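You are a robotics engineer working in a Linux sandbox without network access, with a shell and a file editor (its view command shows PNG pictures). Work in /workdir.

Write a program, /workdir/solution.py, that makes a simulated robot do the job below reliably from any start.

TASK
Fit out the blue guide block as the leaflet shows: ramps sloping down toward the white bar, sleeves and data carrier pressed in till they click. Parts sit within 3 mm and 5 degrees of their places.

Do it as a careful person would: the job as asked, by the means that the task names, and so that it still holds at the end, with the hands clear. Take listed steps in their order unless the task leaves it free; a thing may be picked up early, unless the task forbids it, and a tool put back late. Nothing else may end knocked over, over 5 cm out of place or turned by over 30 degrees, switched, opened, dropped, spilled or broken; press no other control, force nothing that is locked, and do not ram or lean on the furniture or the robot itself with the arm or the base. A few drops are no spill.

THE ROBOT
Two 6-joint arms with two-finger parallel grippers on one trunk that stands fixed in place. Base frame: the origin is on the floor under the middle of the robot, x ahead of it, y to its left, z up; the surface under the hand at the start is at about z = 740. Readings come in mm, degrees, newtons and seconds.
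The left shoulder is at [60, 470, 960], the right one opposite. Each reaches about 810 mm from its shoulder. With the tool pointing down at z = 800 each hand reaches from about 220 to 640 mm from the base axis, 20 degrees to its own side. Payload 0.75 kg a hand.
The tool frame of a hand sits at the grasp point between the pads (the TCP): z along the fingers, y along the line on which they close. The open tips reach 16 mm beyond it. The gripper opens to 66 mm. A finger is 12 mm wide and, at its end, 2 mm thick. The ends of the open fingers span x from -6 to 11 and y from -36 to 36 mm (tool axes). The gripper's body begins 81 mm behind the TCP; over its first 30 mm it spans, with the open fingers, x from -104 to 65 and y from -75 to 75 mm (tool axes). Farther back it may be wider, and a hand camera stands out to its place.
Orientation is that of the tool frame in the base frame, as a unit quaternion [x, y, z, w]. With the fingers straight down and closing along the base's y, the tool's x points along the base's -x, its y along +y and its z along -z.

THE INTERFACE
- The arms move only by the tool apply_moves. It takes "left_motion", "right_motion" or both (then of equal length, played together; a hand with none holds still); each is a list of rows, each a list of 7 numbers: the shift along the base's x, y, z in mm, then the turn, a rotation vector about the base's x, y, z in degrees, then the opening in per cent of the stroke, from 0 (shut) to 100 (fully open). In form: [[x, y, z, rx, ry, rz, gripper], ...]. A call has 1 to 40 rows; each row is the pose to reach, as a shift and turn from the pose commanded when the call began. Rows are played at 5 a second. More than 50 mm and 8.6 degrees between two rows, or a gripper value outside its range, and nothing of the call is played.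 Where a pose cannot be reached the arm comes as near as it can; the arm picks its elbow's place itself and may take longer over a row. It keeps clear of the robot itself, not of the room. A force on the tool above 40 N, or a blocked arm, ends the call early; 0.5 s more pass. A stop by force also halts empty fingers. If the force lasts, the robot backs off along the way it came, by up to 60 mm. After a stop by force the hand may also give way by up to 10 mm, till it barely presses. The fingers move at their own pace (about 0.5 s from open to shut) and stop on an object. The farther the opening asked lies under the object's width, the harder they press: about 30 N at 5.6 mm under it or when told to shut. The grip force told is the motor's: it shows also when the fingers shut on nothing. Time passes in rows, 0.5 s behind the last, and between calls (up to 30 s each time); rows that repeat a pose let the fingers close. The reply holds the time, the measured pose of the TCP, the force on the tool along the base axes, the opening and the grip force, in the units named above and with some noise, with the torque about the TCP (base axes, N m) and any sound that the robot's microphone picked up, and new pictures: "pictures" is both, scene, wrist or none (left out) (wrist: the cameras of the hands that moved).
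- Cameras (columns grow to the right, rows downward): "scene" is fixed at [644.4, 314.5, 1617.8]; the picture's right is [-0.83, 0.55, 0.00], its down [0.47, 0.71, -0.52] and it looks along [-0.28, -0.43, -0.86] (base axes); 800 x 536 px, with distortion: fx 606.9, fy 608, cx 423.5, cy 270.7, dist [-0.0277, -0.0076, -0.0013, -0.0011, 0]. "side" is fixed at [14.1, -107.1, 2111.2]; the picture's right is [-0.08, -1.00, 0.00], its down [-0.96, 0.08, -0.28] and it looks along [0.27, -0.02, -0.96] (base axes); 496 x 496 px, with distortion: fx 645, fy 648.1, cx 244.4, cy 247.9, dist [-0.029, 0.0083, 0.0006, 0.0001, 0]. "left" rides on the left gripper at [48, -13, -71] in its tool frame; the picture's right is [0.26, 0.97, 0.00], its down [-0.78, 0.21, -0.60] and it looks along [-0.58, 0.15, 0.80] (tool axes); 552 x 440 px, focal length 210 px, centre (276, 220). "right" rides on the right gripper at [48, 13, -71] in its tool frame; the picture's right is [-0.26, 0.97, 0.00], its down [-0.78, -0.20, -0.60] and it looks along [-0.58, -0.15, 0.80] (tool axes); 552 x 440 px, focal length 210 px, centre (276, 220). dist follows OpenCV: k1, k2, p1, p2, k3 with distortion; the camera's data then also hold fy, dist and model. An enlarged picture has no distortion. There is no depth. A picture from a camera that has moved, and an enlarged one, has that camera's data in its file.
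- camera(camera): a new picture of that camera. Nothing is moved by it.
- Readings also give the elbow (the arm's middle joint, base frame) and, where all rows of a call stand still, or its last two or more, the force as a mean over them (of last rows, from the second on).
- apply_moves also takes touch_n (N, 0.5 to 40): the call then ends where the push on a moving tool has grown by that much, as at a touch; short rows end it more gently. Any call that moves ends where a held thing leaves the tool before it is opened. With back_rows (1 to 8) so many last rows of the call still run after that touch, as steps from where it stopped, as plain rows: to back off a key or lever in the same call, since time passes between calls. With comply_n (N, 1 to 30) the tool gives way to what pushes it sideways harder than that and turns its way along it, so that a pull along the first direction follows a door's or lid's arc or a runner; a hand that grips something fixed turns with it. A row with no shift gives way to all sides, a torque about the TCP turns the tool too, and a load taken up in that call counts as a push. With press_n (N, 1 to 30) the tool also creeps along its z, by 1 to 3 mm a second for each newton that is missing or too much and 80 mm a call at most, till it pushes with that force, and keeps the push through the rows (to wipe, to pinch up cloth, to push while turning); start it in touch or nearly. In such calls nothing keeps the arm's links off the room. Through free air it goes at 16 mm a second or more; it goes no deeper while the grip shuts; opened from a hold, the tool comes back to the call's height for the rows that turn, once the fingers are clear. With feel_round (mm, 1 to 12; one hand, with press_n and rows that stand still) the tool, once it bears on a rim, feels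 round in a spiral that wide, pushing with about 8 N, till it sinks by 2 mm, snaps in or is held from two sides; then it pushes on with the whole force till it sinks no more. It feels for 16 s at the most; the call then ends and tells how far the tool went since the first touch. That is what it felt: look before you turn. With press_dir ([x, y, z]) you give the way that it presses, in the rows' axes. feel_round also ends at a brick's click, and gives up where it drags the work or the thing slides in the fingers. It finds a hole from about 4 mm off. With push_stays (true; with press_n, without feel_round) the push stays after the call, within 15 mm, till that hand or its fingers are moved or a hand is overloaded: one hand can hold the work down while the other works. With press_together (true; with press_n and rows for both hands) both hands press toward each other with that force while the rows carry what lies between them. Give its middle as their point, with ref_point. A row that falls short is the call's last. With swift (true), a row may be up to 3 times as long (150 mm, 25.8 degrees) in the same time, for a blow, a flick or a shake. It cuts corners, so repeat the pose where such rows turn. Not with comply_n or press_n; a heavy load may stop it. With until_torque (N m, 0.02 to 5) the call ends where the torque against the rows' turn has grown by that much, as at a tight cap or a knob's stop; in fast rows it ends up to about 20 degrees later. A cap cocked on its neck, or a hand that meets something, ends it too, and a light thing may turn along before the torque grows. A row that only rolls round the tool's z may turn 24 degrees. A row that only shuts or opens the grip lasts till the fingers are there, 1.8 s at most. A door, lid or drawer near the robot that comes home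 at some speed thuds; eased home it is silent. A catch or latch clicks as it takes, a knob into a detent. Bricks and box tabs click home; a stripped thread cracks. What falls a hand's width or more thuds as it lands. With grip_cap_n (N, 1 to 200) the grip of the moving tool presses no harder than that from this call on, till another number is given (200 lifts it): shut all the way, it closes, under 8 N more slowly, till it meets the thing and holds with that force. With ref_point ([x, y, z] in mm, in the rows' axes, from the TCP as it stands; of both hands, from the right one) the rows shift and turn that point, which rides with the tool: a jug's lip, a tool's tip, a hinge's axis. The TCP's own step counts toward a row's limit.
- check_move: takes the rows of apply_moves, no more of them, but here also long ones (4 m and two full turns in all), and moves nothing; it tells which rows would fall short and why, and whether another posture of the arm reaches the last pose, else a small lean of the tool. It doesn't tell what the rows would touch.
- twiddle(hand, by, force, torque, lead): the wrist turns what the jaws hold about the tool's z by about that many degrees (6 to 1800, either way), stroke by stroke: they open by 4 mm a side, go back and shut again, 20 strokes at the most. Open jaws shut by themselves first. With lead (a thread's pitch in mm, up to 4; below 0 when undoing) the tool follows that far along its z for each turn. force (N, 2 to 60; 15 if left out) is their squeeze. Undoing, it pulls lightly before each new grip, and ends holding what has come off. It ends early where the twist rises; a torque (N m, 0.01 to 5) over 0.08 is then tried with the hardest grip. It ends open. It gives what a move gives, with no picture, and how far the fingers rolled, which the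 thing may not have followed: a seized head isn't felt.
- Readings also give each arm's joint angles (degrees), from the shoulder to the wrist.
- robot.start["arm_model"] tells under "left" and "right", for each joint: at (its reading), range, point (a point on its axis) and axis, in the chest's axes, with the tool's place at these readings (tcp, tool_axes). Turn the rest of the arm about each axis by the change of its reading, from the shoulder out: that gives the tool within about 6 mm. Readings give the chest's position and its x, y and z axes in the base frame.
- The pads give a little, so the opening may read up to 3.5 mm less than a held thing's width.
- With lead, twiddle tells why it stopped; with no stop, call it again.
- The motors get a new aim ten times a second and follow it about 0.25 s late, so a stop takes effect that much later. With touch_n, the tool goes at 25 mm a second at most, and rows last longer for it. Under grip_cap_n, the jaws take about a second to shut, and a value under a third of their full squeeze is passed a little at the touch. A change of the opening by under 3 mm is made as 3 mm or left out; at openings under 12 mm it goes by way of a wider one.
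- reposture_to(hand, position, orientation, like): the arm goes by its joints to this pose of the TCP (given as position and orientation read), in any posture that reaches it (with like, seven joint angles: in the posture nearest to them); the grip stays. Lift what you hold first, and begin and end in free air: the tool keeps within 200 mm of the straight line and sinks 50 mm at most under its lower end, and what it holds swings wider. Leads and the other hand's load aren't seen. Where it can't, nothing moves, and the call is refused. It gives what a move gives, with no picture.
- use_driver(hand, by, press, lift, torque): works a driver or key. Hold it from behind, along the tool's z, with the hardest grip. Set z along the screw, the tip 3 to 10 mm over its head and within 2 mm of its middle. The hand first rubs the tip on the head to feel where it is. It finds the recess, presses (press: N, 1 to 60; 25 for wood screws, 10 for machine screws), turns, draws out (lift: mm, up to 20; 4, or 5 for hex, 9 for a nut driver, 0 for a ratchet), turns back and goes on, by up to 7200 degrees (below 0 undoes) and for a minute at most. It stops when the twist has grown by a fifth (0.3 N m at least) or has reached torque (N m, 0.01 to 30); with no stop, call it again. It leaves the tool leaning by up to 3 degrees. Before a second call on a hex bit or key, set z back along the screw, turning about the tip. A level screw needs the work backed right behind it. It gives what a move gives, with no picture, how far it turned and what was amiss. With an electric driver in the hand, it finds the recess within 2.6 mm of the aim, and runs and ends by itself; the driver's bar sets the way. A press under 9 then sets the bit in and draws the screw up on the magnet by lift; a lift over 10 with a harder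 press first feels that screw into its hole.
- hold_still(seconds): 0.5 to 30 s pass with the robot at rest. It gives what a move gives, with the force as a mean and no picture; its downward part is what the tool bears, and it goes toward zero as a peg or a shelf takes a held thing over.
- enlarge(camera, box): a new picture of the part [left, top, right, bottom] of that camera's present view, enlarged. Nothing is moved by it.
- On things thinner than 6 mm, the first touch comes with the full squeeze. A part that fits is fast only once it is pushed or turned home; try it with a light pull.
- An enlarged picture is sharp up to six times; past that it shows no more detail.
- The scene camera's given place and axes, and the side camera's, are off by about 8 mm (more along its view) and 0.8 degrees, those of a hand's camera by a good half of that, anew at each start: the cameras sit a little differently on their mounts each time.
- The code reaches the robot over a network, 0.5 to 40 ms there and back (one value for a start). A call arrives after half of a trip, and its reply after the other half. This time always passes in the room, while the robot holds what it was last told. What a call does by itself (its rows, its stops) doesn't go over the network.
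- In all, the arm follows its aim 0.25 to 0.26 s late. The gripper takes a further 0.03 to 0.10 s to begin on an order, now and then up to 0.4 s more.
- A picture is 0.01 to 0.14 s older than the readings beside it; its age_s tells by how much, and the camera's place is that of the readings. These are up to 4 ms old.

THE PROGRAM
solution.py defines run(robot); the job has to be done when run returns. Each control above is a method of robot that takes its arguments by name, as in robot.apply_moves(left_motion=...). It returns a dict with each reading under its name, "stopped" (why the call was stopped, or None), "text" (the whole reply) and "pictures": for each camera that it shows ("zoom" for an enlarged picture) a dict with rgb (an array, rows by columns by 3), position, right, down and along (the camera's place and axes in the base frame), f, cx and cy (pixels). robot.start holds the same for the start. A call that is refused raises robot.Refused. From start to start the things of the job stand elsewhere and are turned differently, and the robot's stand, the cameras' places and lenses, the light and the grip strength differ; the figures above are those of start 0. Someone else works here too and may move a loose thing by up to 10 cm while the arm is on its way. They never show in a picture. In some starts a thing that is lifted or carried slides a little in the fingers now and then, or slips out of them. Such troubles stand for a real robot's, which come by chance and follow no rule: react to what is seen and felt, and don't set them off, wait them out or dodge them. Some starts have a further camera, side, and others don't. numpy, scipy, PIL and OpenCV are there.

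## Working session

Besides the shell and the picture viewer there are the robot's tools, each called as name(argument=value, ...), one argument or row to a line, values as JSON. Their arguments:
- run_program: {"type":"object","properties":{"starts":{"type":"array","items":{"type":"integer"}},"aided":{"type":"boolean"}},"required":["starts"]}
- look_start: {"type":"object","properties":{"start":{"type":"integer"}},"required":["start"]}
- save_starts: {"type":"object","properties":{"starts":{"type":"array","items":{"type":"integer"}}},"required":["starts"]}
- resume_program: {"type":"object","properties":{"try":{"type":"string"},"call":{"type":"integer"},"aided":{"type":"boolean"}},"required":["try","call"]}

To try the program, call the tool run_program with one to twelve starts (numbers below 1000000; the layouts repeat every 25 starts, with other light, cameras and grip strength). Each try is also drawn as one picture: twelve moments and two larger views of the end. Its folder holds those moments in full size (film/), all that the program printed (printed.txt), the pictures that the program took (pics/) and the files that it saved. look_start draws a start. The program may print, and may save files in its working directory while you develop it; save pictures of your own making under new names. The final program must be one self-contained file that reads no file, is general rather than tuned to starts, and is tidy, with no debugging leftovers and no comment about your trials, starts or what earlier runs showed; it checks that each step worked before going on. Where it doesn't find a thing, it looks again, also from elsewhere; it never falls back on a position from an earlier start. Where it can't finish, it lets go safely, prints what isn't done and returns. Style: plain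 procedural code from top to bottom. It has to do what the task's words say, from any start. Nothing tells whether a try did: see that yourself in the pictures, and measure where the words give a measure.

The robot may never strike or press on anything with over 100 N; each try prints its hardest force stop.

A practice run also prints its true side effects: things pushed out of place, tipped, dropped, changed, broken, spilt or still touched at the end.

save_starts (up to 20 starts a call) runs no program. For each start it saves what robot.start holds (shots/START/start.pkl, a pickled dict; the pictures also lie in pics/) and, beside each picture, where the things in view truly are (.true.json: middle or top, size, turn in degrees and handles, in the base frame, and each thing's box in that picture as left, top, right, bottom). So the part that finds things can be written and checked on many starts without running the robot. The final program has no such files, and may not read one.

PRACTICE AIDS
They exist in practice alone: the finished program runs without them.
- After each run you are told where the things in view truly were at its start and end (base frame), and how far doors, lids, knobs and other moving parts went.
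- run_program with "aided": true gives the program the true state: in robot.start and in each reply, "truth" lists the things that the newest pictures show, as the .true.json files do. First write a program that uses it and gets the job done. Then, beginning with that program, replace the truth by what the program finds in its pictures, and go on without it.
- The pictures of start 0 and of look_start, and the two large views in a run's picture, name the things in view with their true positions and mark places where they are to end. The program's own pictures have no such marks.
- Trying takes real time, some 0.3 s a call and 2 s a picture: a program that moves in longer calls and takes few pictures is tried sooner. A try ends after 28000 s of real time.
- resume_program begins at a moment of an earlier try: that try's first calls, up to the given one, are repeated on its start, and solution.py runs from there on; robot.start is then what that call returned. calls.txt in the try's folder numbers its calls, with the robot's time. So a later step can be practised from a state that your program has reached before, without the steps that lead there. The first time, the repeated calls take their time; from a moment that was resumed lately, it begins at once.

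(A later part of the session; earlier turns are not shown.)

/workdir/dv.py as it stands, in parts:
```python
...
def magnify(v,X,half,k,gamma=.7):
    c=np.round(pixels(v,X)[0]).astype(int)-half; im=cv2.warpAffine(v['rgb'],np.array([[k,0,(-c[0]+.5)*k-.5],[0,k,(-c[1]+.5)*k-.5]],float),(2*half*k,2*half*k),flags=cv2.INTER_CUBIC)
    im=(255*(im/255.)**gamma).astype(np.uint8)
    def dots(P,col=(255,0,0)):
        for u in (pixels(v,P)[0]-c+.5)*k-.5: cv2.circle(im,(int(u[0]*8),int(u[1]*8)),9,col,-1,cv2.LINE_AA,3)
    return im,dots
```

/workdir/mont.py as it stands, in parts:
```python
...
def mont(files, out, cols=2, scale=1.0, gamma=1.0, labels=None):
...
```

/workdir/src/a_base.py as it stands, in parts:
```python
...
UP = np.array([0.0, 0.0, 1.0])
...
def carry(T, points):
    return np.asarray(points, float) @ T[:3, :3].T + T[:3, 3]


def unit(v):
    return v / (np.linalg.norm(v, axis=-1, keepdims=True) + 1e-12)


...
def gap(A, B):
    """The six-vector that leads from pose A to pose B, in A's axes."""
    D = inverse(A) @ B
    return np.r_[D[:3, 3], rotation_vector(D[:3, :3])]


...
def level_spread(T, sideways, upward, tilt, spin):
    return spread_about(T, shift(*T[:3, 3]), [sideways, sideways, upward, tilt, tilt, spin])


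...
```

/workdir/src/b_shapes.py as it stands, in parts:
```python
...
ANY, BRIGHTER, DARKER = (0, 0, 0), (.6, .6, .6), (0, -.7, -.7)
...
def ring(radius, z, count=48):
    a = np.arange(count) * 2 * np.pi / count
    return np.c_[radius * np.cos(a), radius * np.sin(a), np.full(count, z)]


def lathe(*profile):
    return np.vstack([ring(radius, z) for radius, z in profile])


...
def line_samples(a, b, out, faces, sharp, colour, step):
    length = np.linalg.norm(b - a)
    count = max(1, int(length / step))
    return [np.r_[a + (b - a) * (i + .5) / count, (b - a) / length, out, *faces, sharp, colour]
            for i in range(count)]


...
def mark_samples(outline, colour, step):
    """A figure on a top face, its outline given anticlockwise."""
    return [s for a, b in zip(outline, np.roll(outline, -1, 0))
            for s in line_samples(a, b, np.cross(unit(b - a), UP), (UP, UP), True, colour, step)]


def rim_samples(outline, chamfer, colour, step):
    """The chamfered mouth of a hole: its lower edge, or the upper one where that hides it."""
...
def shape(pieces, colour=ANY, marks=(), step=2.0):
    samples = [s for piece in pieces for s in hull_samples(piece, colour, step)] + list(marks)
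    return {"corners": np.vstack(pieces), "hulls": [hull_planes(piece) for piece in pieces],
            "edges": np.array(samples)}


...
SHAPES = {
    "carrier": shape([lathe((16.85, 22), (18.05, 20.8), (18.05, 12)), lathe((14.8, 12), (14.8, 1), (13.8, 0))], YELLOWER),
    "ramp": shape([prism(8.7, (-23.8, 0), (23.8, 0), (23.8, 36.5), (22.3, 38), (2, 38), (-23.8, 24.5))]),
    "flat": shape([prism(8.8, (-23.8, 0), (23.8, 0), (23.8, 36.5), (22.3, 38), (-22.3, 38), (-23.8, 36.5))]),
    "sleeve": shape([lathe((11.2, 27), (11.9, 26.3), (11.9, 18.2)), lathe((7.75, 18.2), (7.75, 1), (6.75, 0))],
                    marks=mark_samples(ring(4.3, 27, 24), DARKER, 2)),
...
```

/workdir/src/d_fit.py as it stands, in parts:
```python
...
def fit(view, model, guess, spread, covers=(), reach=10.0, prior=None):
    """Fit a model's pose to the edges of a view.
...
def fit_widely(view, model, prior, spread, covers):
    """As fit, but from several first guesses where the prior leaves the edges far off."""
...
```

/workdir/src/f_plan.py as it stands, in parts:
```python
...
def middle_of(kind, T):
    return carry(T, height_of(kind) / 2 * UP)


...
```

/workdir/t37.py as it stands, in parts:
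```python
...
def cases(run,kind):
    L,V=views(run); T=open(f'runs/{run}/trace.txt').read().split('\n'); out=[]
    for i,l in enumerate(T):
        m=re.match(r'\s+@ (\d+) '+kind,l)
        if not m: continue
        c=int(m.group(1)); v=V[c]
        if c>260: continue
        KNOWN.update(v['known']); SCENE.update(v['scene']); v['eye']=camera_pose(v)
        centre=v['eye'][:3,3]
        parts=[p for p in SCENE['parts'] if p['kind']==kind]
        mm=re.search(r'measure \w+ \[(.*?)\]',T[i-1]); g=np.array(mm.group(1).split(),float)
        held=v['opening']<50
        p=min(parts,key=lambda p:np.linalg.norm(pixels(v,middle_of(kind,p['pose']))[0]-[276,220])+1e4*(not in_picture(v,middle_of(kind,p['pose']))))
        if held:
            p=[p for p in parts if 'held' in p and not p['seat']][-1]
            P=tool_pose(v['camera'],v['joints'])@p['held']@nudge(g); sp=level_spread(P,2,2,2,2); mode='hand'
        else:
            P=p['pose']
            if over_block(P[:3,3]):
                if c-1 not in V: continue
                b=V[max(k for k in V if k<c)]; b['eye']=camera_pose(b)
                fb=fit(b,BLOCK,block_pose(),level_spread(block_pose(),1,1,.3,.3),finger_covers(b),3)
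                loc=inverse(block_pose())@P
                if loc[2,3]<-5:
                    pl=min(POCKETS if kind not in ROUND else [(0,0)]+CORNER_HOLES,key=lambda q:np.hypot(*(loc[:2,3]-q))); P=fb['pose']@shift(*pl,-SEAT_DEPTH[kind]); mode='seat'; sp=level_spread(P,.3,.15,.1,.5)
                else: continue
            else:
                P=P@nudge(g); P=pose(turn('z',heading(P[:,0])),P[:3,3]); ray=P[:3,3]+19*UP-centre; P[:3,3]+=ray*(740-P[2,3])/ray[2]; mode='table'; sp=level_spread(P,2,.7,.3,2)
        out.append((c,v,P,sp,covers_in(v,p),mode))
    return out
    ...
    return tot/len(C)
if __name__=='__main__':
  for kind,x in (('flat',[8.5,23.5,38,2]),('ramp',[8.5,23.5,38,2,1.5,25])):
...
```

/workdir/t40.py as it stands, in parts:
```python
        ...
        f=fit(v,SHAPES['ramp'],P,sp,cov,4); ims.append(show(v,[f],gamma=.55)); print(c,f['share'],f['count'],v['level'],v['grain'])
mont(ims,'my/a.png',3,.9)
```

run_program(
  starts=[0,12,1,6],
)

```text
start 0: the program ran to its end; ended at 267 s after 167 calls; force stops 0; side effects: guide shoe is still touched; picture: runs/015_start0/film.png
truly, at the start (base frame, mm): guide block middle [405.0, -115.0, 782.0], turned -93.0 degrees; ramp shoe middle [424.0, 139.0, 759.0], turned 102.0 degrees; ramp shoe middle [491.0, 181.0, 759.0], turned -93.0 degrees; flat shoe middle [538.0, -98.0, 759.0], turned 3.0 degrees; flat shoe middle [348.0, 136.0, 759.0], turned 35.0 degrees; bolt sleeve middle [555.0, -237.0, 753.0], turned 68.0 degrees; bolt sleeve middle [534.0, -183.0, 753.0], turned 58.0 degrees; bolt sleeve middle [508.0, -536.0, 753.0], turned 171.0 degrees; bolt sleeve middle [428.0, -534.0, 753.0], turned 131.0 degrees; data carrier middle [570.0, -420.0, 751.0], turned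 78.0 degrees
truly, at the end (base frame, mm): guide block middle [405.0, -115.0, 782.0], turned -93.0 degrees; ramp shoe middle [440.0, -39.0, 824.0], turned -92.0 degrees; ramp shoe middle [376.0, -36.0, 824.0], turned -93.0 degrees; flat shoe middle [533.0, -101.0, 901.0], turned 4.0 degrees; flat shoe middle [348.0, 136.0, 759.0], turned 35.0 degrees; bolt sleeve middle [555.0, -237.0, 753.0], turned 68.0 degrees; bolt sleeve middle [534.0, -183.0, 753.0], turned 58.0 degrees; bolt sleeve middle [508.0, -536.0, 753.0], turned 171.0 degrees; bolt sleeve middle [428.0, -534.0, 753.0], turned 131.0 degrees; data carrier middle [405.0, -115.0, 824.0], turned 119.0 degrees; leaflet middle [733.0, -206.0, 873.0], turned -96.0 degrees
  r = _umath_linalg.det(a, signature=signature)
Traceback (most recent call last):
numpy.linalg.LinAlgError: SVD did not converge
wiggles 2 blocked 0 calls 168 pics 48 cpu 22

start 12: the program ran to its end; ended at 232 s after 154 calls; force stops 0; side effects: guide shoe is still touched; picture: runs/015_start12/film.png
truly, at the start (base frame, mm): guide block middle [386.0, -136.0, 782.0], turned -96.0 degrees; ramp shoe middle [410.0, 165.0, 759.0], turned -116.0 degrees; ramp shoe middle [459.0, 151.0, 759.0], turned -78.0 degrees; flat shoe middle [535.0, 19.0, 759.0], turned 20.0 degrees; flat shoe middle [561.0, 124.0, 759.0], turned -89.0 degrees; bolt sleeve middle [353.0, -431.0, 753.0], turned -114.0 degrees; bolt sleeve middle [524.0, -192.0, 753.0], turned -54.0 degrees; bolt sleeve middle [599.0, -305.0, 753.0], turned -167.0 degrees; bolt sleeve middle [293.0, -441.0, 753.0], turned 72.0 degrees; data carrier middle [606.0, -479.0, 751.0], turned 10.0 degrees; leaflet middle [729.0, -40.0, 873.0], turned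 -100.0 degrees
truly, at the end (base frame, mm): guide block middle [386.0, -136.0, 782.0], turned -96.0 degrees; ramp shoe middle [425.0, -62.0, 824.0], turned -96.0 degrees; ramp shoe middle [362.0, -56.0, 824.0], turned -96.0 degrees; flat shoe middle [535.0, 19.0, 759.0], turned 20.0 degrees; flat shoe middle [563.0, 120.0, 939.0], turned -83.0 degrees; bolt sleeve middle [353.0, -431.0, 753.0], turned -114.0 degrees; bolt sleeve middle [524.0, -192.0, 753.0], turned -54.0 degrees; bolt sleeve middle [599.0, -305.0, 753.0], turned -167.0 degrees; bolt sleeve middle [293.0, -441.0, 753.0], turned 72.0 degrees; data carrier middle [386.0, -136.0, 824.0], turned 50.0 degrees; leaflet middle [729.0, -40.0, 873.0], turned -100.0 degrees; two-way radio middle [780.0, 360.0, 832.0], turned -80.0 degrees
  r = _umath_linalg.det(a, signature=signature)
Traceback (most recent call last):
numpy.linalg.LinAlgError: SVD did not converge
wiggles 2 blocked 0 calls 155 pics 50 cpu 21

start 1: the program ran to its end; ended at 899 s after 603 calls; force stops 0; side effects: none; picture: runs/015_start1/film.png
truly, at the start (base frame, mm): guide block middle [369.0, -116.0, 782.0], turned -86.0 degrees; ramp shoe middle [626.0, 171.0, 759.0], turned 44.0 degrees; ramp shoe middle [449.0, 175.0, 759.0], turned -83.0 degrees; flat shoe middle [457.0, 306.0, 759.0], turned -73.0 degrees; flat shoe middle [382.0, 134.0, 759.0], turned 30.0 degrees; bolt sleeve middle [438.0, -446.0, 761.0], turned 64.0 degrees; bolt sleeve middle [335.0, -380.0, 753.0], turned -176.0 degrees; bolt sleeve middle [604.0, -515.0, 753.0], turned -11.0 degrees; bolt sleeve middle [527.0, -300.0, 753.0], turned -144.0 degrees; data carrier middle [543.0, -528.0, 751.0], turned -3.0 degrees
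truly, at the end (base frame, mm): guide block middle [368.0, -116.0, 782.0], turned -87.0 degrees; ramp shoe middle [395.0, -36.0, 824.0], turned -86.0 degrees; ramp shoe middle [331.0, -40.0, 824.0], turned -87.0 degrees; flat shoe middle [340.0, -196.0, 824.0], turned -87.0 degrees; flat shoe middle [404.0, -192.0, 824.0], turned -87.0 degrees; bolt sleeve middle [291.0, 40.0, 821.0], turned 128.0 degrees; bolt sleeve middle [445.0, -272.0, 821.0], turned -163.0 degrees; bolt sleeve middle [426.0, 47.0, 821.0], turned -7.0 degrees; bolt sleeve middle [309.0, -280.0, 821.0], turned -132.0 degrees; data carrier middle [368.0, -116.0, 824.0], turned 48.0 degrees; blue hose plug middle [235.0, 605.0, 747.0], turned 90.0 degrees
Setback: the sleeve does not go home
Setback: the sleeve does not go home
Setback: the sleeve does not go home
The guide block is fitted out.
wiggles 9 blocked 2 calls 604 pics 176 cpu 63

start 6: the program ran to its end; ended at 381 s after 241 calls; force stops 0; side effects: guide shoe is still touched; picture: runs/015_start6/film.png
truly, at the start (base frame, mm): guide block middle [495.0, -99.0, 782.0], turned -102.0 degrees; ramp shoe middle [332.0, 146.0, 759.0], turned 88.0 degrees; ramp shoe middle [574.0, 152.0, 759.0], turned -44.0 degrees; flat shoe middle [658.0, 101.0, 759.0], turned -151.0 degrees; flat shoe middle [309.0, 206.0, 759.0], turned 10.0 degrees; bolt sleeve middle [468.0, -553.0, 753.0], turned -51.0 degrees; bolt sleeve middle [548.0, -465.0, 753.0], turned 19.0 degrees; bolt sleeve middle [336.0, -293.0, 753.0], turned 11.0 degrees; bolt sleeve middle [603.0, -441.0, 753.0], turned -27.0 degrees; data carrier middle [630.0, -356.0, 751.0], turned -32.0 degrees; leaflet middle [771.0, -148.0, 873.0],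 turned -91.0 degrees
truly, at the end (base frame, mm): guide block middle [495.0, -99.0, 782.0], turned -102.0 degrees; ramp shoe middle [480.0, -16.0, 824.0], turned -101.0 degrees; ramp shoe middle [542.0, -29.0, 824.0], turned -101.0 degrees; flat shoe middle [654.0, 105.0, 921.0], turned -150.0 degrees; flat shoe middle [448.0, -169.0, 824.0], turned 78.0 degrees; bolt sleeve middle [468.0, -553.0, 753.0], turned -51.0 degrees; bolt sleeve middle [548.0, -465.0, 753.0], turned 19.0 degrees; bolt sleeve middle [336.0, -293.0, 753.0], turned 11.0 degrees; bolt sleeve middle [603.0, -441.0, 753.0], turned -27.0 degrees; data carrier middle [495.0, -99.0, 824.0], turned 1.0 degrees; leaflet middle [771.0, -148.0, 873.0], turned -91.0 degrees; two-way radio middle [830.0, 410.0, 832.0], turned -80.0 degrees
  r = _umath_linalg.det(a, signature=signature)
Traceback (most recent call last):
numpy.linalg.LinAlgError: SVD did not converge
wiggles 2 blocked 0 calls 242 pics 72 cpu 31
```

```bash
cd /workdir; tail -32 runs/015_start0/trace.txt | grep -v "^    [a-z].*(\|\^\^\|~~" | cut -c1-170; grep -h "take\|put\|wiggle" runs/015_start{12,6}/trace.txt | cut -c1-170;  grep -v "line_up\|@ \|found\|  block" runs/015_start1/trace.txt | sed 's/ *other [0-9.]*//g' | cut -c1-150
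```

```text
  File "solution.py", line 1537, in work_through
  File "solution.py", line 1498, in advance
  File "solution.py", line 1297, in put
  File "solution.py", line 891, in approach
  File "solution.py", line 874, in travel
  File "solution.py", line 804, in aims_along
  File "solution.py", line 58, in gap
  File "solution.py", line 47, in rotation_vector
  File "scipy/spatial/transform/_rotation.pyx", line 1159, in scipy.spatial.transform._rotation.Rotation.from_matrix
numpy.linalg.LinAlgError: SVD did not converge
   take right 0.7 0.1 [ 606.15 -485.98  737.59] tilt 0 cam 0.0 36.0 0 [  -0.76   52.23   63.87   -0.64   63.37 -144.65]
   put 0 [ 0.  0. -8.]
   take left 0.7 0.3 [463.75 145.68 737.24] tilt 15 cam 0.26 17.0 0 [ -34.69   41.36   86.35  -13.31   45.04 -123.78]
   put 0 [-78. -32. -13.]
     wiggle 1.5 [ 0.18 -0.08  3.54] [-6.   7.9 -0.6]
   take left 2.6 1.0 [413.97 161.02 738.09] tilt 30 cam 0.5 17.0 0 [-28.33  40.79  92.81 -37.12  55.45 -62.9 ]
   put 0 [-78.  32. -13.]
     wiggle 1.5 [0.32 0.34 5.91] [ 12.8 -16.    1.8]
   take left 5.0 1.7 [566.41 117.45 735.34] tilt 15 cam 0.27 17.0 7 [ -30.65   62.14   44.08  -11.1    67.5  -120.99]
   put 9 [-132.    0.    0.]
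    return put(robot, hand, arm["holds"])
  File "solution.py", line 1297, in put
   take right 1.1 0.3 [ 631.39 -352.73  738.43] tilt 7 cam 0.13 36.0 0 [ 10.23  55.24  57.99   2.86  61.03 148.21]
   put 0 [ 0.  0. -8.]
   take left 2.5 1.0 [329.82 148.94 738.31] tilt 30 cam 0.5 17.0 0 [-58.28  45.71  80.29  15.5   78.08  30.11]
   put 0 [-78. -32. -13.]
     wiggle 1.5 [-0.32 -0.59  6.34] [ 9.4 -8.7  2.5]
   take left 6.4 0.4 [573.57 155.78 738.95] tilt 15 cam -0.26 17.0 0 [-30.65  53.61  59.29  -5.52  50.71  18.41]
   put 1 [-132.  -32.    0.]
   take right 2.4 1.1 [489.67  40.34 824.81] tilt 30 cam 0.5 17.0 0 [ 44.43  53.85  46.91  18.93  56.27 136.01]
   put 0 [-78.  32. -13.]
     wiggle 1.5 [0.38 0.21 2.87] [-9.9 -7.8 -0.6]
   take left 4.5 0.6 [306.27 207.77 736.73] tilt 23 cam -0.39 17.0 0 [-37.78  30.92 107.2  -20.41  57.39 148.46]
   put 68 [-22. -54.   0.]
   take right 0.1 0.0 [448.52 -67.5  824.09] tilt 0 cam 0.0 17.0 0 [ 45.65  48.03  51.9   -0.93  80.89 114.94]
   put 0 [ 78. -32. -15.]
   take left 9.5 4.4 [657.73 105.05 738.02] tilt 38 cam 0.62 47.0 0 [ -25.23   67.25   39.64  -31.92   43.44 -124.3 ]
   put 64 [-22. -54.   0.]
    return put(robot, hand, arm["holds"])
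  File "solution.py", line 1297, in put
STEP carrier (0, 0) 110
   take right 0.6 0.0 [ 534.83 -531.31  738.84] tilt 0 cam -0.0 36.0 0 [-6.54 41.64 85.62 -0.95 51.14 -3.72]
     measure carrier [ 1.04 -0.79  2.46 -0.09 -0.05 -0.1 ] 0.93 53 [ 1.27 -0.72] True
     sink -15.1 [-0.13 -0.54 -1.39] [ 3.2 -0.5  4.4]
     width 34.5
   put 0 [ 0.  0. -8.]
     measure carrier [ 0.28 -0.1   0.74 -0.01 -0.23  0.01] 0.92 41 [ 0.8  -0.69] True
     sink -10.9 [ 0.02 -0.92 -0.29] [1.9 2.1 4.8]
     sink -1.3 [ 0.11 -0.83 -0.51] [2.  2.2 4.8]
     measure carrier [ 0.04 -0.04  1.49  0.08  0.2   0.  ] 0.93 53 [ 1.21 -0.7 ] True
   press right 0.06 0 [49.81 30.68 86.45 -0.95 61.23  4.66]
     sink -4.2 [-0.58 -0.55 -1.35] [ 2.6  2.6 10.4]
   # 138 apply_moves None ['heard: snap']
     push 14 [ 0.01 -0.18 -1.05] [-5.9 -7.  18.9] ['snap']
     measure carrier [ 0.14  0.04  0.25  0.02  0.25 -0.  ] 0.96 40 [ 1.23 -0.71] True
STEP ramp (-78, -32) 144
   take left 0.2 0.1 [445.07 174.09 739.41] tilt 8 cam -0.13 17.0 0 [-36.27  38.22  89.44  -6.72  45.78  51.81]
     measure ramp [ 0.39  1.37 -0.07  0.26 -0.11  0.06] 0.93 100 [0.32 0.02] True
     sink -22.8 [-0.03  0.03  0.06] [ 2.6 -2.8  5.1]
     width 16.2
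   put 0 [-78. -32. -13.]
     measure ramp [-0.15  0.48  0.12 -0.02  0.09 -0.06] 0.95 92 [0.19 0.01] True
     sink -10.9 [0.04 0.44 0.15] [ 0.7 -3.4  4.7]
     sink -5.8 [-0.    0.43  0.74] [ 2.7 -6.7  5. ]
     measure ramp [ 0.05  0.14  0.24  0.13  0.65 -0.17] 0.9 64 [0.26 0.02] True
STEP ramp (-78, 32) 170
   take left 5.5 4.2 [622.76 168.17 737.77] tilt 30 cam 0.5 17.0 -15 [-37.09  65.04  41.6   31.11  61.42 103.07]
     measure ramp [ 1.67  0.27  2.23  0.08 -0.06  0.53] 0.95 101 [0.26 0.03] True
     sink -24.3 [-1.03 -1.58  0.97] [-2.7  2.2  4.2]
     width 16.2
   put 0 [-78.  32. -13.]
     measure ramp [ 1.67 -0.46  0.16 -0.02 -0.11 -0.31] 0.93 69 [0.25 0.01] True
     sink -10.5 [-0.52  0.08 -1.18] [ 1.8 -3.4  4.8]
     sink -7.2 [-0.62  0.45 -0.53] [ 0.4 -0.8  4.4]
     measure ramp [-0.16  0.09  0.5  -0.38  0.32  0.19] 0.92 52 [0.31 0.02] True
STEP flat (78, -32) 202
   take left 3.1 0.0 [453.66 305.97 739.08] tilt 1 cam -0.0 17.0 0 [-23.25  31.39 101.61   0.31  45.54  50.07]
     measure flat [ 0.69  1.99 -1.02  0.57 -0.1  -0.12] 0.98 101 [ 1.24 -0.03] True
     sink -22.0 [-0.13 -0.82  0.88] [-0.5 -0.1  4.5]
     width 16.2
   put 1 [-132.  -32.    0.]
     measure flat [-0.01  0.66  0.84  0.48  0.05 -0.27] 0.98 95 [ 0.81 -0.03] True
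     sink -4.5 [-0.91 -0.03 -0.65] [ 0. -2.  3.]
   take right 0.1 0.0 [325.43  13.22 825.31] tilt 0 cam 0.0 17.0 0 [ 62.14  47.71  52.64  -1.05  78.05 -27.38]
     measure flat [ 2.47  0.99  1.11 -0.05 -0.09 -0.25] 0.86 88 [ 1.28 -0.05] True
     sink -19.8 [-0.15 -1.03 -2.83] [2.6 4.2 5.6]
     sink -2.8 [-0.26 -1.06  1.  ] [2.4 2.2 4.8]
     width 16.2
   put 0 [ 78. -32. -15.]
     measure flat [-1.25  0.52 -0.12  0.33  0.38 -0.08] 0.98 80 [ 0.81 -0.07] True
     sink -12.1 [ 0.25 -0.53 -1.02] [2.8 0.9 4.8]
     sink -9.0 [ 0.29 -0.66  0.17] [2.2 2.  5.8]
     measure flat [-0.06 -0.04 -0.13  0.13 -0.07 -0.22] 0.97 61 [ 1.24 -0.05] True
STEP flat (78, 32) 249
   take left 3.2 0.1 [375.85 131.47 736.06] tilt 0 cam 0.0 17.0 0 [-47.08  36.55  92.13   0.53  49.38 -75.96]
     measure flat [-3.58  0.55  2.38 -0.11  0.28  0.28] 0.91 108 [ 1.27 -0.02] True
     sink -22.2 [-0.72  0.9  -0.73] [ 2.2 -3.   4.4]
     width 16.2
   put 3 [-132.  -32.    0.]
     measure flat [ 0.09 -0.5   1.01 -0.22  0.2  -0.06] 0.97 91 [ 0.95 -0.03] True
     sink -4.0 [-0.61  0.39  0.07] [ 2.9 -3.8  6.4]
   take right 0.1 0.0 [325.31  13.26 825.16] tilt 0 cam 0.0 17.0 0 [  62.29   46.37   55.05   -1.1    76.9  -117.36]
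     measure flat [-0.2   1.38 -0.05 -0.33  0.   -0.3 ] 0.98 50 [ 1.35 -0.05] True
     sink -20.6 [ 0.7  -0.6  -1.28] [2.3 3.8 5.6]
     width 16.2
   put 0 [ 78.  32. -15.]
     measure flat [-0.28 -0.27  0.98  0.29 -0.03 -0.12] 0.98 82 [ 0.84 -0.07] True
     sink -10.0 [-0.11 -0.05 -0.99] [2.8 1.7 4.5]
     sink -9.0 [ 0.14 -0.37  1.34] [1.4 1.5 4.7]
     measure flat [ 0.23  0.3  -0.15 -0.16  0.26  0.01] 0.97 62 [ 1.29 -0.05] True
STEP sleeve (-160, -68) 292
   take right 0.5 0.0 [ 428.39 -454.82  740.66] tilt 1 cam 0.0 24.0 0 [  3.74  25.32 115.24  -1.96  38.03   8.81]
     measure sleeve [ 4.34  4.73  7.5  -0.09 -0.5   0.24] 0.93 82 [ 0.66 -0.05] True
     sink -17.6 [-0.35 -0.34  0.89] [3.2 0.4 5.5]
     width 22.8
   put 0 [-160.   -68.   -12.5]
     measure sleeve [ 0.18 -0.21 -0.46  0.03 -0.46 -0.  ] 0.72 62 [ 0.52 -0.02] True
     sink -10.4 [ 0.36  0.02 -1.83] [1.5 4.1 6.9]
     sink -7.3 [ 0.52  0.42 -0.03] [1.3 4.2 4.7]
     measure sleeve [ 0.31 -0.46  3.59  0.67  0.72  0.01] 0.8 65 [ 0.66 -0.03] True
   press right 0.06 0 [66.57 49.64 51.05 -1.06 77.64  4.79]
     sink -5.7 [-0.29 -0.81  0.68] [-3.1 -9.9  2.4]
     push 14 [ 0.1   0.68 -0.52] [ 6.8 13.8 24.4] []
   # 325 apply_moves None ['heard: snap']
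     push 20 [-0.06  0.48 -1.49] [ -9.2 -21.9  21.8] ['snap']
     measure sleeve [ 0.34 -0.43  2.63  0.77  0.78 -0.  ] 0.82 63 [ 0.65 -0.03] True
   press right 0.06 0 [66.57 49.63 51.23 -1.07 77.46  4.81]
     sink -5.4 [ 0.22 -0.69  0.28] [2.  4.6 5.8]
     push 14 [-0.12  0.11 -0.98] [ 2.2  3.7 21.4] ['snap']
     measure sleeve [ 0.37 -0.45  2.67  0.7   0.69 -0.01] 0.82 66 [ 0.66 -0.03] True
   press right 0.06 0 [66.58 49.65 51.16 -1.08 77.51  4.82]
     sink -4.3 [-0.27 -0.06 -0.83] [0.7 1.7 5.2]
     push 14 [-0.49  0.32 -2.02] [ -5.9 -15.6  17.9] ['snap']
     measure sleeve [ 0.37 -0.45  2.75  0.64  0.83 -0.02] 0.81 66 [ 0.66 -0.03] True
Setback: the sleeve does not go home
     measure sleeve [ 0.33 -0.42  2.5   0.71  0.76 -0.02] 0.81 66 [ 0.66 -0.03] True
   press right 0.05 0 [66.57 49.66 51.15 -1.09 77.5   4.83]
     sink -3.2 [0.34 0.1  1.29] [4.5 7.5 5.5]
     push 14 [-0.08  0.13  0.01] [ -8.7 -19.5  16.4] ['snap']
     measure sleeve [ 0.34 -0.44  2.65  0.71  0.76 -0.01] 0.83 67 [ 0.66 -0.03] True
   press right 0.06 0 [66.58 49.62 51.21 -1.09 77.49  4.84]
     sink -3.8 [ 0.17 -0.47  0.04] [2.2 5.6 5.5]
     push 14 [ 0.03 -0.31 -1.51] [ 0.1 -0.7 20.2] ['snap']
     measure sleeve [ 0.35 -0.45  2.54  0.62  0.71 -0.03] 0.78 63 [ 0.66 -0.03] True
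   press right 0.05 0 [66.55 49.67 51.12 -1.1  77.53  4.84]
     sink -5.2 [ 0.35 -0.51  0.72] [-0.6 -2.8  2.9]
     push 14 [ 0.13  0.18 -0.47] [ -8.4 -21.2  16.3] ['snap']
     measure sleeve [ 0.34 -0.47  2.56  0.65  0.73 -0.  ] 0.79 58 [ 0.65 -0.03] True
Setback: the sleeve does not go home
     measure sleeve [ 0.42 -0.48  2.8   0.65  0.72 -0.  ] 0.79 57 [ 0.64 -0.03] True
   press right 0.06 0 [66.55 49.58 51.23 -1.11 77.51  4.86]
     sink -4.5 [-0.51 -0.68  1.31] [3.7 6.  5.1]
     push 14 [-0.15  0.36 -0.35] [ 2.1  2.9 23.7] ['snap']
     measure sleeve [ 0.37 -0.45  2.81  0.72  0.75 -0.  ] 0.82 62 [ 0.65 -0.03] True
   press right 0.06 0 [66.54 49.58 51.23 -1.11 77.51  4.86]
     sink -4.2 [-0.1   0.07 -0.22] [2.1 5.6 5.4]
     push 14 [-0.18  0.03 -1.71] [ -7.5 -17.9  15.8] ['snap']
     measure sleeve [ 0.36 -0.46  2.53  0.66  0.76 -0.03] 0.81 66 [ 0.67 -0.03] True
   press right 0.06 0 [66.58 49.63 51.19 -1.11 77.5   4.87]
     sink -4.7 [ 0.42 -0.38  1.33] [-3.4 -8.8  4.3]
     push 14 [-0.09  0.17 -0.08] [ -5.6 -13.2  17.9] ['snap']
     measure sleeve [ 0.36 -0.45  2.62  0.67  0.81 -0.01] 0.83 67 [ 0.66 -0.03] True
Setback: the sleeve does not go home
     measure sleeve [ 0.19 -0.52  2.35  0.75  0.6  -0.03] 0.81 66 [ 0.66 -0.03] True
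   press right 0.05 0 [66.59 49.62 51.22 -1.12 77.47  4.87]
     sink -4.7 [ 0.02 -0.41  0.45] [2.9 5.  5.2]
     push 14 [-0.42  0.07 -0.93] [ -4.5 -12.3  17.6] ['snap']
     measure sleeve [ 0.39 -0.45  2.73  0.69  0.78 -0.  ] 0.81 63 [ 0.66 -0.03] True
   press right 0.06 0 [66.57 49.58 51.22 -1.12 77.52  4.88]
     sink -3.3 [0.07 0.06 0.59] [-1.  -2.3  4. ]
     push 14 [-0.18  0.34 -1.04] [-3.5 -7.5 17.9] ['snap']
     measure sleeve [ 0.51 -0.35  2.03  0.59  0.88 -0.02] 0.8 64 [ 0.66 -0.03] True
STEP sleeve (-160, 68) 456
   take right 1.6 0.2 [ 594.86 -519.54  742.71] tilt 14 cam 0.25 24.0 0 [-10.17  49.26  68.85  15.08  60.42  86.9 ]
     measure sleeve [ 3.76  0.04 -4.14  1.6  -0.89  0.01] 0.8 58 [ 0.62 -0.04] True
     sink -16.2 [ 1.09 -1.23  0.01] [-1.2 -0.2  4.4]
     width 22.8
   put 0 [-160.    68.   -12.5]
     measure sleeve [-0.27  0.61  0.72 -0.14  0.04 -0.  ] 0.73 47 [ 0.49 -0.03] True
     sink -10.9 [ 0.54 -1.06 -2.43] [3.6 4.6 4.9]
     sink -7.9 [ 0.66 -1.04  0.87] [3.9 5.6 4.7]
     measure sleeve [ 0.1  -0.72  2.03 -0.15 -0.79 -0.  ] 0.96 70 [ 0.6  -0.03] True
   press left 0.64 0 [-49.99  49.18  51.7    0.94  77.27  -0.5 ]
     sink -5.7 [-0.43  0.34 -0.15] [ 0.5 -1.5  5. ]
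     push 14 [-0.02  0.1  -3.6 ] [ 0.4 -1.2 17.4] []
   # 488 apply_moves None ['heard: snap']
     push 20 [-0.16  0.16 -4.71] [-6.4  7.8 22.2] ['snap']
     measure sleeve [-0.24 -0.29  2.17  0.75 -0.54  0.03] 0.85 69 [ 0.61 -0.01] True
STEP sleeve (160, -68) 494
   take right 0.5 0.0 [ 520.04 -302.16  738.58] tilt 1 cam 0.0 24.0 0 [  21.54   41.9    82.9    -1.69   54.04 -114.17]
     measure sleeve [ 2.36 -0.89  0.5   0.15  0.2  -0.2 ] 0.85 69 [ 0.84 -0.02] True
     sink -17.4 [-0.96 -1.01 -0.27] [4.8 1.2 5. ]
     width 22.5
   put 0 [160.  -68.  -12.5]
     measure sleeve [ 0.15  0.43 -0.01  0.34  0.14  0.  ] 0.63 53 [ 0.8  -0.03] True
     sink -11.0 [0.66 0.36 0.97] [1.2 0.9 5.3]
     sink -4.5 [ 0.34 -0.87 -0.37] [1.5 1.4 6.9]
     measure sleeve [ 0.1  -0.27  1.14  0.28  0.11 -0.  ] 0.77 62 [ 0.72 -0.02] True
   press right 0.08 0 [  38.79    5.67  126.47   -1.12   46.19 -114.36]
     sink -4.2 [-0.09 -0.01  0.09] [1.8 0.2 6.5]
     push 14 [-0.17  0.13 -0.5 ] [ 0.5  1.  19.9] []
     push 20 [-0.33  0.17 -0.58] [-3.6 -4.5 20.1] []
   # 526 apply_moves None ['heard: snap']
     push 25 [-0.08  0.37 -1.69] [-5.1 -4.3 23.6] ['snap']
     measure sleeve [ 0.05  0.08  0.47 -0.13  0.44  0.02] 0.78 61 [ 0.7  -0.02] True
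STEP sleeve (160, 68) 532
   take right 0.7 0.2 [ 328.31 -383.53  741.6 ] tilt 0 cam 0.01 24.0 0 [ 18.9   15.06 134.6   -0.76  28.97   2.91]
     measure sleeve [ 2.73  1.25 -1.61  0.09 -0.26  0.04] 0.74 64 [ 0.63 -0.03] True
     sink -16.5 [-0.21 -0.82 -0.34] [3.6 1.4 5.7]
     width 22.2
   put 0 [160.   68.  -12.5]
     measure sleeve [ 0.16 -0.3  -1.14  0.09 -0.54  0.01] 0.69 54 [ 0.47 -0.03] True
     sink -11.1 [-1.87 -0.82 -5.62] [ 4.4  1.5 13.7]
     wiggle 1.5 [-2.92 -1.38 -5.19] [-1.1 -0.6  9.4]
     wiggle 3 [-3.29 -1.65 -4.8 ] [-0.8  0.4  7.7]
     wiggle 4.5 [-3.49 -1.35 -5.09] [ 7.   3.4 10.8]
   BLOCKED
   put 0 [160.   68.  -12.5]
     measure sleeve [-3.03 -0.86  1.06 -2.09  6.94  0.79] 0.68 58 [ 0.64 -0.02] True
   put 0 [160.   68.  -12.5]
     measure sleeve [-0.03  0.01  0.04  0.    0.16 -0.  ] 0.61 53 [ 0.63 -0.02] True
     sink -10.8 [-1.41 -1.43 -5.73] [-1.9 -1.4 15.1]
     wiggle 1.5 [-2.47 -2.08 -5.45] [-5.7 -3.6  7.4]
     wiggle 3 [-2.68 -2.19 -5.31] [-2.6 -1.1 11.3]
     wiggle 4.5 [-3.52 -2.14 -4.74] [ 5.8  1.1 12.4]
   BLOCKED
   put 0 [160.   68.  -12.5]
     measure sleeve [-3.04 -0.85  1.64 -2.05  6.03 -0.07] 0.75 69 [ 0.8  -0.04] True
   put 0 [160.   68.  -12.5]
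     measure sleeve [-0.06 -0.    0.06 -0.07 -0.04 -0.  ] 0.76 71 [ 0.8  -0.04] True
     sink -11.5 [-2.46 -1.85 -5.8 ] [-0.7 -0.6 13.1]
     wiggle 1.5 [-2.92 -2.25 -5.65] [ 1.8  0.6 10.9]
     wiggle 3 [-4.32 -3.5  -3.47] [7.9 5.4 6.6]
     wiggle 4.5 [ 1.2  -0.58  4.24] [8.4 3.4 1.3]
     sink -1.3 [ 1.19 -0.58 -1.08] [6.8 3.8 3.4]
     measure sleeve [-0.81  1.8   2.72  3.77  0.92 -0.02] 0.89 72 [ 0.79 -0.04] True
   press right 0.11 5 [ 28.13  21.6  101.58  -1.16  50.16   5.1 ]
     sink -3.8 [ 0.22 -0.63 -0.75] [3.1 0.5 5.7]
     push 14 [-0.7  -0.12 -3.37] [ 0.4  1.  18.1] []
     push 20 [-0.79 -0.2  -3.8 ] [-7.4 -4.3 19.9] []
   # 596 apply_moves None ['heard: snap']
     push 25 [-0.43 -0.07 -4.47] [-5.3 -2.9 25.4] ['snap']
     measure sleeve [-0.37  0.66  1.51 -0.   -0.2   0.02] 0.87 71 [ 0.67 -0.03] True
The guide block is fitted out.
```

```bash
cd /workdir && awk '/STEP sleeve \(160, 68\)/,0' runs/015_start1/trace.txt | sed 's/ *other [0-9.]*//g; s/array//g; s/np.float64//' | grep "line_up\|block\|@\|sink" | cut -c1-130 | sed -n 5,32p; cat > t42.py <<'E'
exec(open('t37.py').read().split("if __name__")[0].replace("if c>260: continue",""))
C=cases('015_start1','sleeve'); print([(c[0],c[5]) for c in C])
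ims=[]
for c,v,P,sp,cov,mode in [c for c in C if c[5]=='hand'][:5]+[c for c in C if c[5]=='table'][:1]+[c for c in C if c[5]=='seat'][2::9][:2]:
    f=fit(v,SHAPES['sleeve'],P,sp,cov,4)
    half=int(24*v['f']/np.linalg.norm(P[:3,3]-v['eye'][:3,3])); k=180/half
    im,dots=magnify(v,middle_of('sleeve',f['pose']),90,2,.6); dots(carry(f['pose'],f['dbg'][2])); ims.append(im)
mont(ims,'my/a.png',4)
E
OMP_NUM_THREADS=1 python t42.py
```

```text
      @ 545 sleeve
     block 30 False
     line_up 0 [ 0.41 -0.38 -0.12] 0.21
     line_up 1 [ 0.07  0.97 -0.48] 0.14
     line_up 2 [ 0.31 -1.13  1.6 ] 0.33
     line_up 3 [ 0.25  0.17 -0.13] 0.31
     sink -11.1 [-1.87 -0.82 -5.62] [ 4.4  1.5 13.7]
      @ 556 sleeve
     block 31 False
      @ 559 sleeve
     block 33 False
     line_up 0 [-1.49  0.86 -0.51] 0.34
     line_up 1 [-0.11 -0.59 -0.74] 0.27
     line_up 2 [ 0.3  -0.95 -0.35] 0.26
     line_up 3 [ 0.46 -0.08  0.24] 0.2
     sink -10.8 [-1.41 -1.43 -5.73] [-1.9 -1.4 15.1]
      @ 570 sleeve
     block 32 False
      @ 573 sleeve
     block 35 False
     line_up 0 [-1.26 -0.18 -0.45] 0.35
     line_up 1 [ 0.4   0.69 -0.07] 0.26
     line_up 2 [ 0.36  0.26 -0.46] 0.26
     sink -11.5 [-2.46 -1.85 -5.8 ] [-0.7 -0.6 13.1]
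     sink -1.3 [ 1.19 -0.58 -1.08] [6.8 3.8 3.4]
     block 34 False
      @ 587 sleeve
     line_up 0 [-0.98 -0.72 -0.32] 0.27
[(296, 'table'), (304, 'hand'), (317, 'seat'), (330, 'seat'), (341, 'seat'), (352, 'seat'), (356, 'seat'), (367, 'seat'), (378, 'seat'), (389, 'seat'), (393, 'seat'), (405, 'seat'), (416, 'seat'), (427, 'seat'), (431, 'seat'), (444, 'seat'), (455, 'seat'), (462, 'table'), (471, 'hand'), (480, 'seat'), (493, 'seat'), (500, 'table'), (509, 'hand'), (518, 'seat'), (531, 'seat'), (537, 'table'), (545, 'hand'), (556, 'hand'), (559, 'hand'), (570, 'hand'), (573, 'hand'), (587, 'seat'), (601, 'seat')]
```

View /workdir/my/a.png

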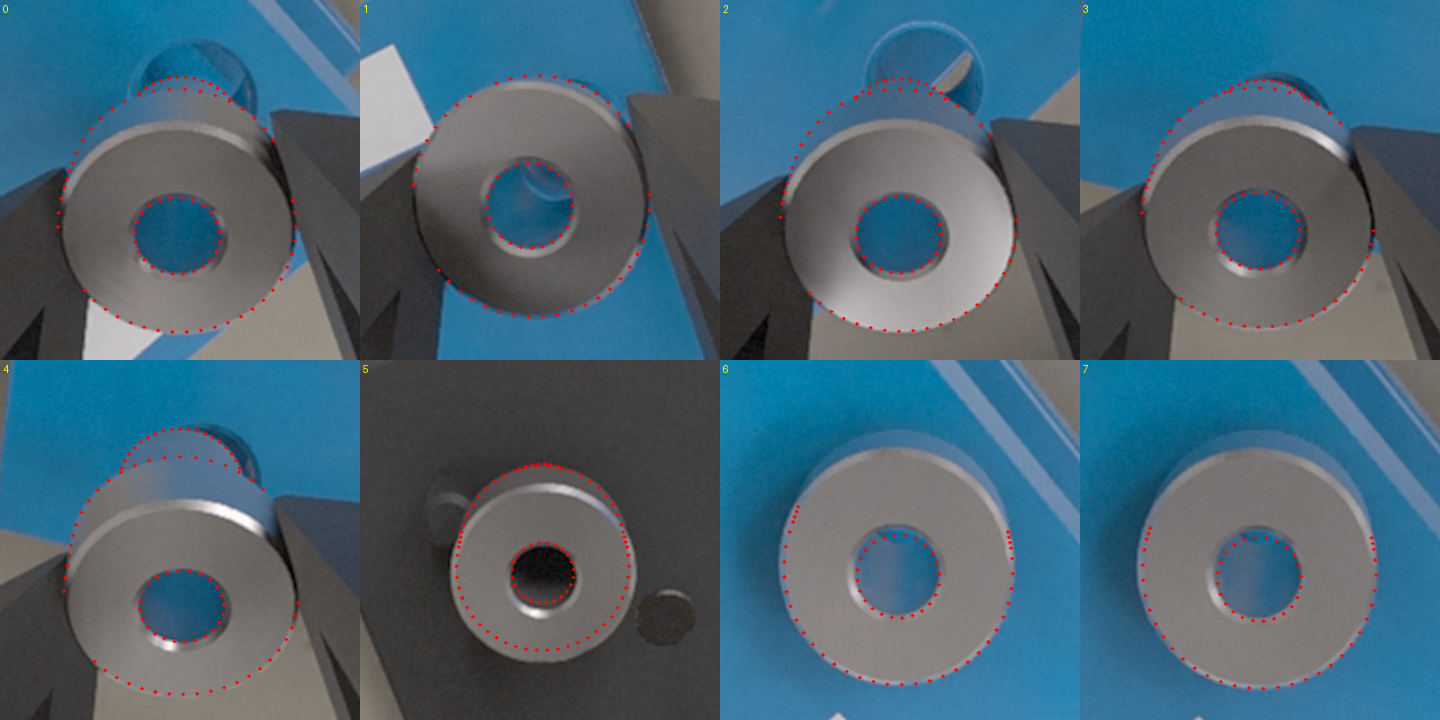

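```bash
cd /workdir && cat > t43.py <<'E'
exec(open('t37.py').read().split("if __name__")[0].replace("if c>260: continue",""))
C=[c for c in cases('015_start1','sleeve') if c[0] in (304,330,367,462,471,493,500,509,531,537,545,556,570,601)]
def circle(radius,z,colour):
    o=ring(radius,z,36); return [s for a,b in zip(o,np.roll(o,-1,0)) for out in [np.cross(unit(b-a),UP)] for s in line_samples(a,b,out,(out,out),True,colour,3)]
def model(x,crease=True):
    R,c,b,bc,zb=x
    return shape([lathe((R-c,27),(R,27-c),(R,zb)),lathe((7.75,zb),(7.75,1),(6.75,0))],marks=rim_samples(ring(b,27,24),bc,ANY,2)+circle(R,27-c,ANY)*crease)
def sc(M,case,say=False):
    c,v,P,sp,cov,mode=case
    f=fit(v,M,P,sp,cov,4.5)
    r,cl=f['dbg'][3],f['dbg'][4]; g=gap(P,f['pose'])
    s=((cl*np.exp(-.5*(r/.12)**2)).mean())-.004*g@np.linalg.inv(sp)@g
    if say:
        f2=fit_widely(v,M,P,level_spread(P,.5,1.5,1,1),cov); print(c,mode,g,round(s,2),round(f['share'],2),round(f['count']),gap(P,f2['pose']))
    return s
x=np.array([12,.8,4.3,.7,18.]); print(np.mean([sc(SHAPES['sleeve'],c) for c in C]))
for st in (.1,.1,.05):
    for i in range(5):
        k=[1,2,1,2,4][i]
        tr={d:np.mean([sc(M,c) for M in [model(x+d*st*k*(np.arange(5)==i))] for c in C]) for d in (-2,-1,0,1,2)}
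        x[i]+=max(tr,key=tr.get)*st*k
    print(x,max(tr.values()))
for c in C: sc(model(x),c,True)
E
OMP_NUM_THREADS=1 timeout 570 python t43.py
```

```text
0.5173165508295752
[12.2  0.8  4.1  0.3 18. ] 0.6693629804499501
[12.2  0.8  3.9  0.3 18. ] 0.6693629804499501
[12.15  0.6   3.8   0.2  18.2 ] 0.6738248388245035
304 hand [ 0.36 -0.08 -1.37  0.43  0.88 -0.04] 0.64 0.81 59 [ 0.33 -0.07 -1.26  0.4   0.86 -0.01]
330 seat [ 0.18 -0.02  0.05  0.01  0.02  0.  ] 0.85 0.96 49 [ 0.09 -0.03  0.45  0.17  0.42 -0.  ]
367 seat [ 0.15 -0.01  0.05  0.01  0.02  0.  ] 0.81 0.96 49 [ 0.06 -0.04  0.46  0.13  0.44 -0.01]
462 table [-0.32  0.15 -0.46 -0.01 -0.01 -0.  ] 0.32 0.52 25 [-0.39 -0.13 -3.46  0.57 -0.99 -0.  ]
471 hand [-0.37 -0.5  -1.76 -0.7   0.13 -0.  ] 0.75 0.87 41 [-0.23 -0.2  -1.53 -0.04 -0.12 -0.  ]
493 seat [0.21 0.12 0.06 0.   0.01 0.  ] 0.82 0.92 44 [ 0.1   0.06  0.57  0.21  0.07 -0.02]
500 table [-0.26  0.72 -2.07 -0.06 -0.01 -0.01] 0.5 0.79 55 [-0.29  0.62 -2.86 -0.8  -0.05 -0.  ]
509 hand [ 0.    0.48 -1.34 -0.1  -1.05 -0.01] 0.66 0.79 53 [-0.04  0.41 -1.25 -0.2  -0.89 -0.  ]
531 seat [-0.28  0.36  0.   -0.02 -0.02  0.  ] 0.76 0.94 42 [-0.1   0.29  0.1  -0.27 -0.4   0.  ]
537 table [ 0.63 -0.09 -1.22  0.01  0.02 -0.  ] 0.56 0.7 50 [ 0.54 -0.   -1.95  0.15  0.62 -0.03]
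545 hand [ 0.51 -0.04 -1.76 -0.12  0.75  0.08] 0.73 0.86 55 [ 0.46 -0.03 -1.63 -0.12  0.74  0.02]
556 hand [-0.12 -0.04  0.05 -0.3   1.27  0.07] 0.71 0.83 60 [-0.1  -0.03  0.05 -0.27  1.19  0.02]
570 hand [ 0.31  0.02 -1.06 -0.27  1.91 -0.05] 0.73 0.81 67 [ 0.3   0.02 -1.   -0.27  1.8  -0.01]
601 seat [ 0.27  0.42 -0.09 -0.04  0.01  0.02] 0.58 0.96 48 [ 0.17  0.4  -0.94 -0.77  0.21  0.05]
```

```bash
cd /workdir && python - <<'E'
s=open('t43.py').read()
a=s.index("def model"); b=s.index("def sc")
s=s[:a]+'''def model(x):
    R,zt,b,rp,zb=x
    return shape([lathe((R,zt),(R,zb)),lathe((rp,zb),(rp,1),(rp-1,0))],marks=mark_samples(ring(b,zt,24),ANY,2))
C=[(c,v,P,sp if mode!='table' else level_spread(P,2,1.5,.3,2),cov,mode) for c,v,P,sp,cov,mode in C]
'''+s[b:]
s=s.replace("x=np.array([12,.8,4.3,.7,18.])","x=np.array([12,26.2,4.4,7.75,18.])").replace("k=[1,2,1,2,4][i]","k=[.5,2,1,1,3][i]")
s+='''
ims=[]
for c,v,P,sp,cov,mode in [c for c in C if c[0] in(304,471,545,556,462,500,537,330)]:
    f=fit_widely(v,model(x),P,sp,cov)
    im,dots=magnify(v,middle_of('sleeve',f['pose']),90,2,.6); dots(carry(f['pose'],f['dbg'][2])[f['dbg'][4]<.5]); dots(carry(f['pose'],f['dbg'][2])[f['dbg'][4]>=.5],(0,255,0)); ims.append(im)
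mont(ims,'my/a.png',4)
'''
open('t43.py','w').write(s)
E
OMP_NUM_THREADS=1 timeout 570 python t43.py
```

```text
0.5173597741702134
[12.1  26.6   4.5   7.95 18.  ] 0.6709119065077923
[12.15 26.8   4.5   8.05 18.  ] 0.6884286293494588
[12.15 26.8   4.5   8.05 18.  ] 0.6884286293494588
304 hand [ 0.96 -0.33 -2.17 -0.02 -0.05 -0.  ] 0.68 0.86 86 [ 0.86 -0.29 -1.98  0.    0.02 -0.  ]
330 seat [ 0.24 -0.08 -0.01  0.    0.02  0.  ] 0.92 0.96 75 [ 0.08 -0.05 -0.03  0.08  0.39  0.  ]
367 seat [ 0.22 -0.07 -0.01  0.    0.02  0.  ] 0.9 0.96 74 [ 0.07 -0.05  0.01  0.07  0.37 -0.  ]
462 table [-0.92 -0.43 -3.71  0.03 -0.06 -0.  ] 0.4 0.75 55 [-0.41 -0.18 -3.63  0.56 -1.16 -0.  ]
471 hand [-0.31 -0.4  -1.92 -0.33  0.    0.  ] 0.7 0.87 66 [-0.21 -0.19 -1.8   0.1  -0.17  0.  ]
493 seat [ 0.14  0.01  0.02  0.    0.01 -0.  ] 0.84 0.86 70 [ 0.1   0.07  0.13  0.22  0.06 -0.02]
500 table [-0.41  1.07 -3.53 -0.    0.05 -0.01] 0.58 0.86 86 [-0.41  0.7  -3.28 -0.7   0.12  0.  ]
509 hand [-0.3   0.99 -2.1   0.6  -0.59 -0.  ] 0.65 0.79 77 [-0.31  0.85 -1.94  0.43 -0.48  0.  ]
531 seat [-0.28  0.38 -0.03 -0.01 -0.02  0.  ] 0.71 0.95 70 [-0.05  0.3  -0.24 -0.14 -0.66 -0.  ]
537 table [ 1.02 -0.02 -2.77  0.05 -0.1  -0.  ] 0.58 0.73 77 [ 0.94  0.04 -2.5   0.25 -0.12 -0.02]
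545 hand [ 0.78 -0.04 -1.49 -0.28 -0.13  0.05] 0.76 0.85 79 [ 0.58  0.   -0.76 -0.22 -0.23  0.03]
556 hand [ 0.76  0.02 -1.06 -0.12  0.18 -0.  ] 0.68 0.82 80 [ 0.7   0.03 -0.97 -0.1   0.2   0.  ]
570 hand [ 1.35  0.14 -2.25 -0.03  1.08  0.04] 0.73 0.85 88 [ 1.24  0.12 -2.1  -0.04  1.07  0.01]
601 seat [ 0.28  0.14 -0.06 -0.01  0.01  0.02] 0.53 0.92 64 [ 0.16  0.41 -1.37 -0.71  0.25  0.05]
```

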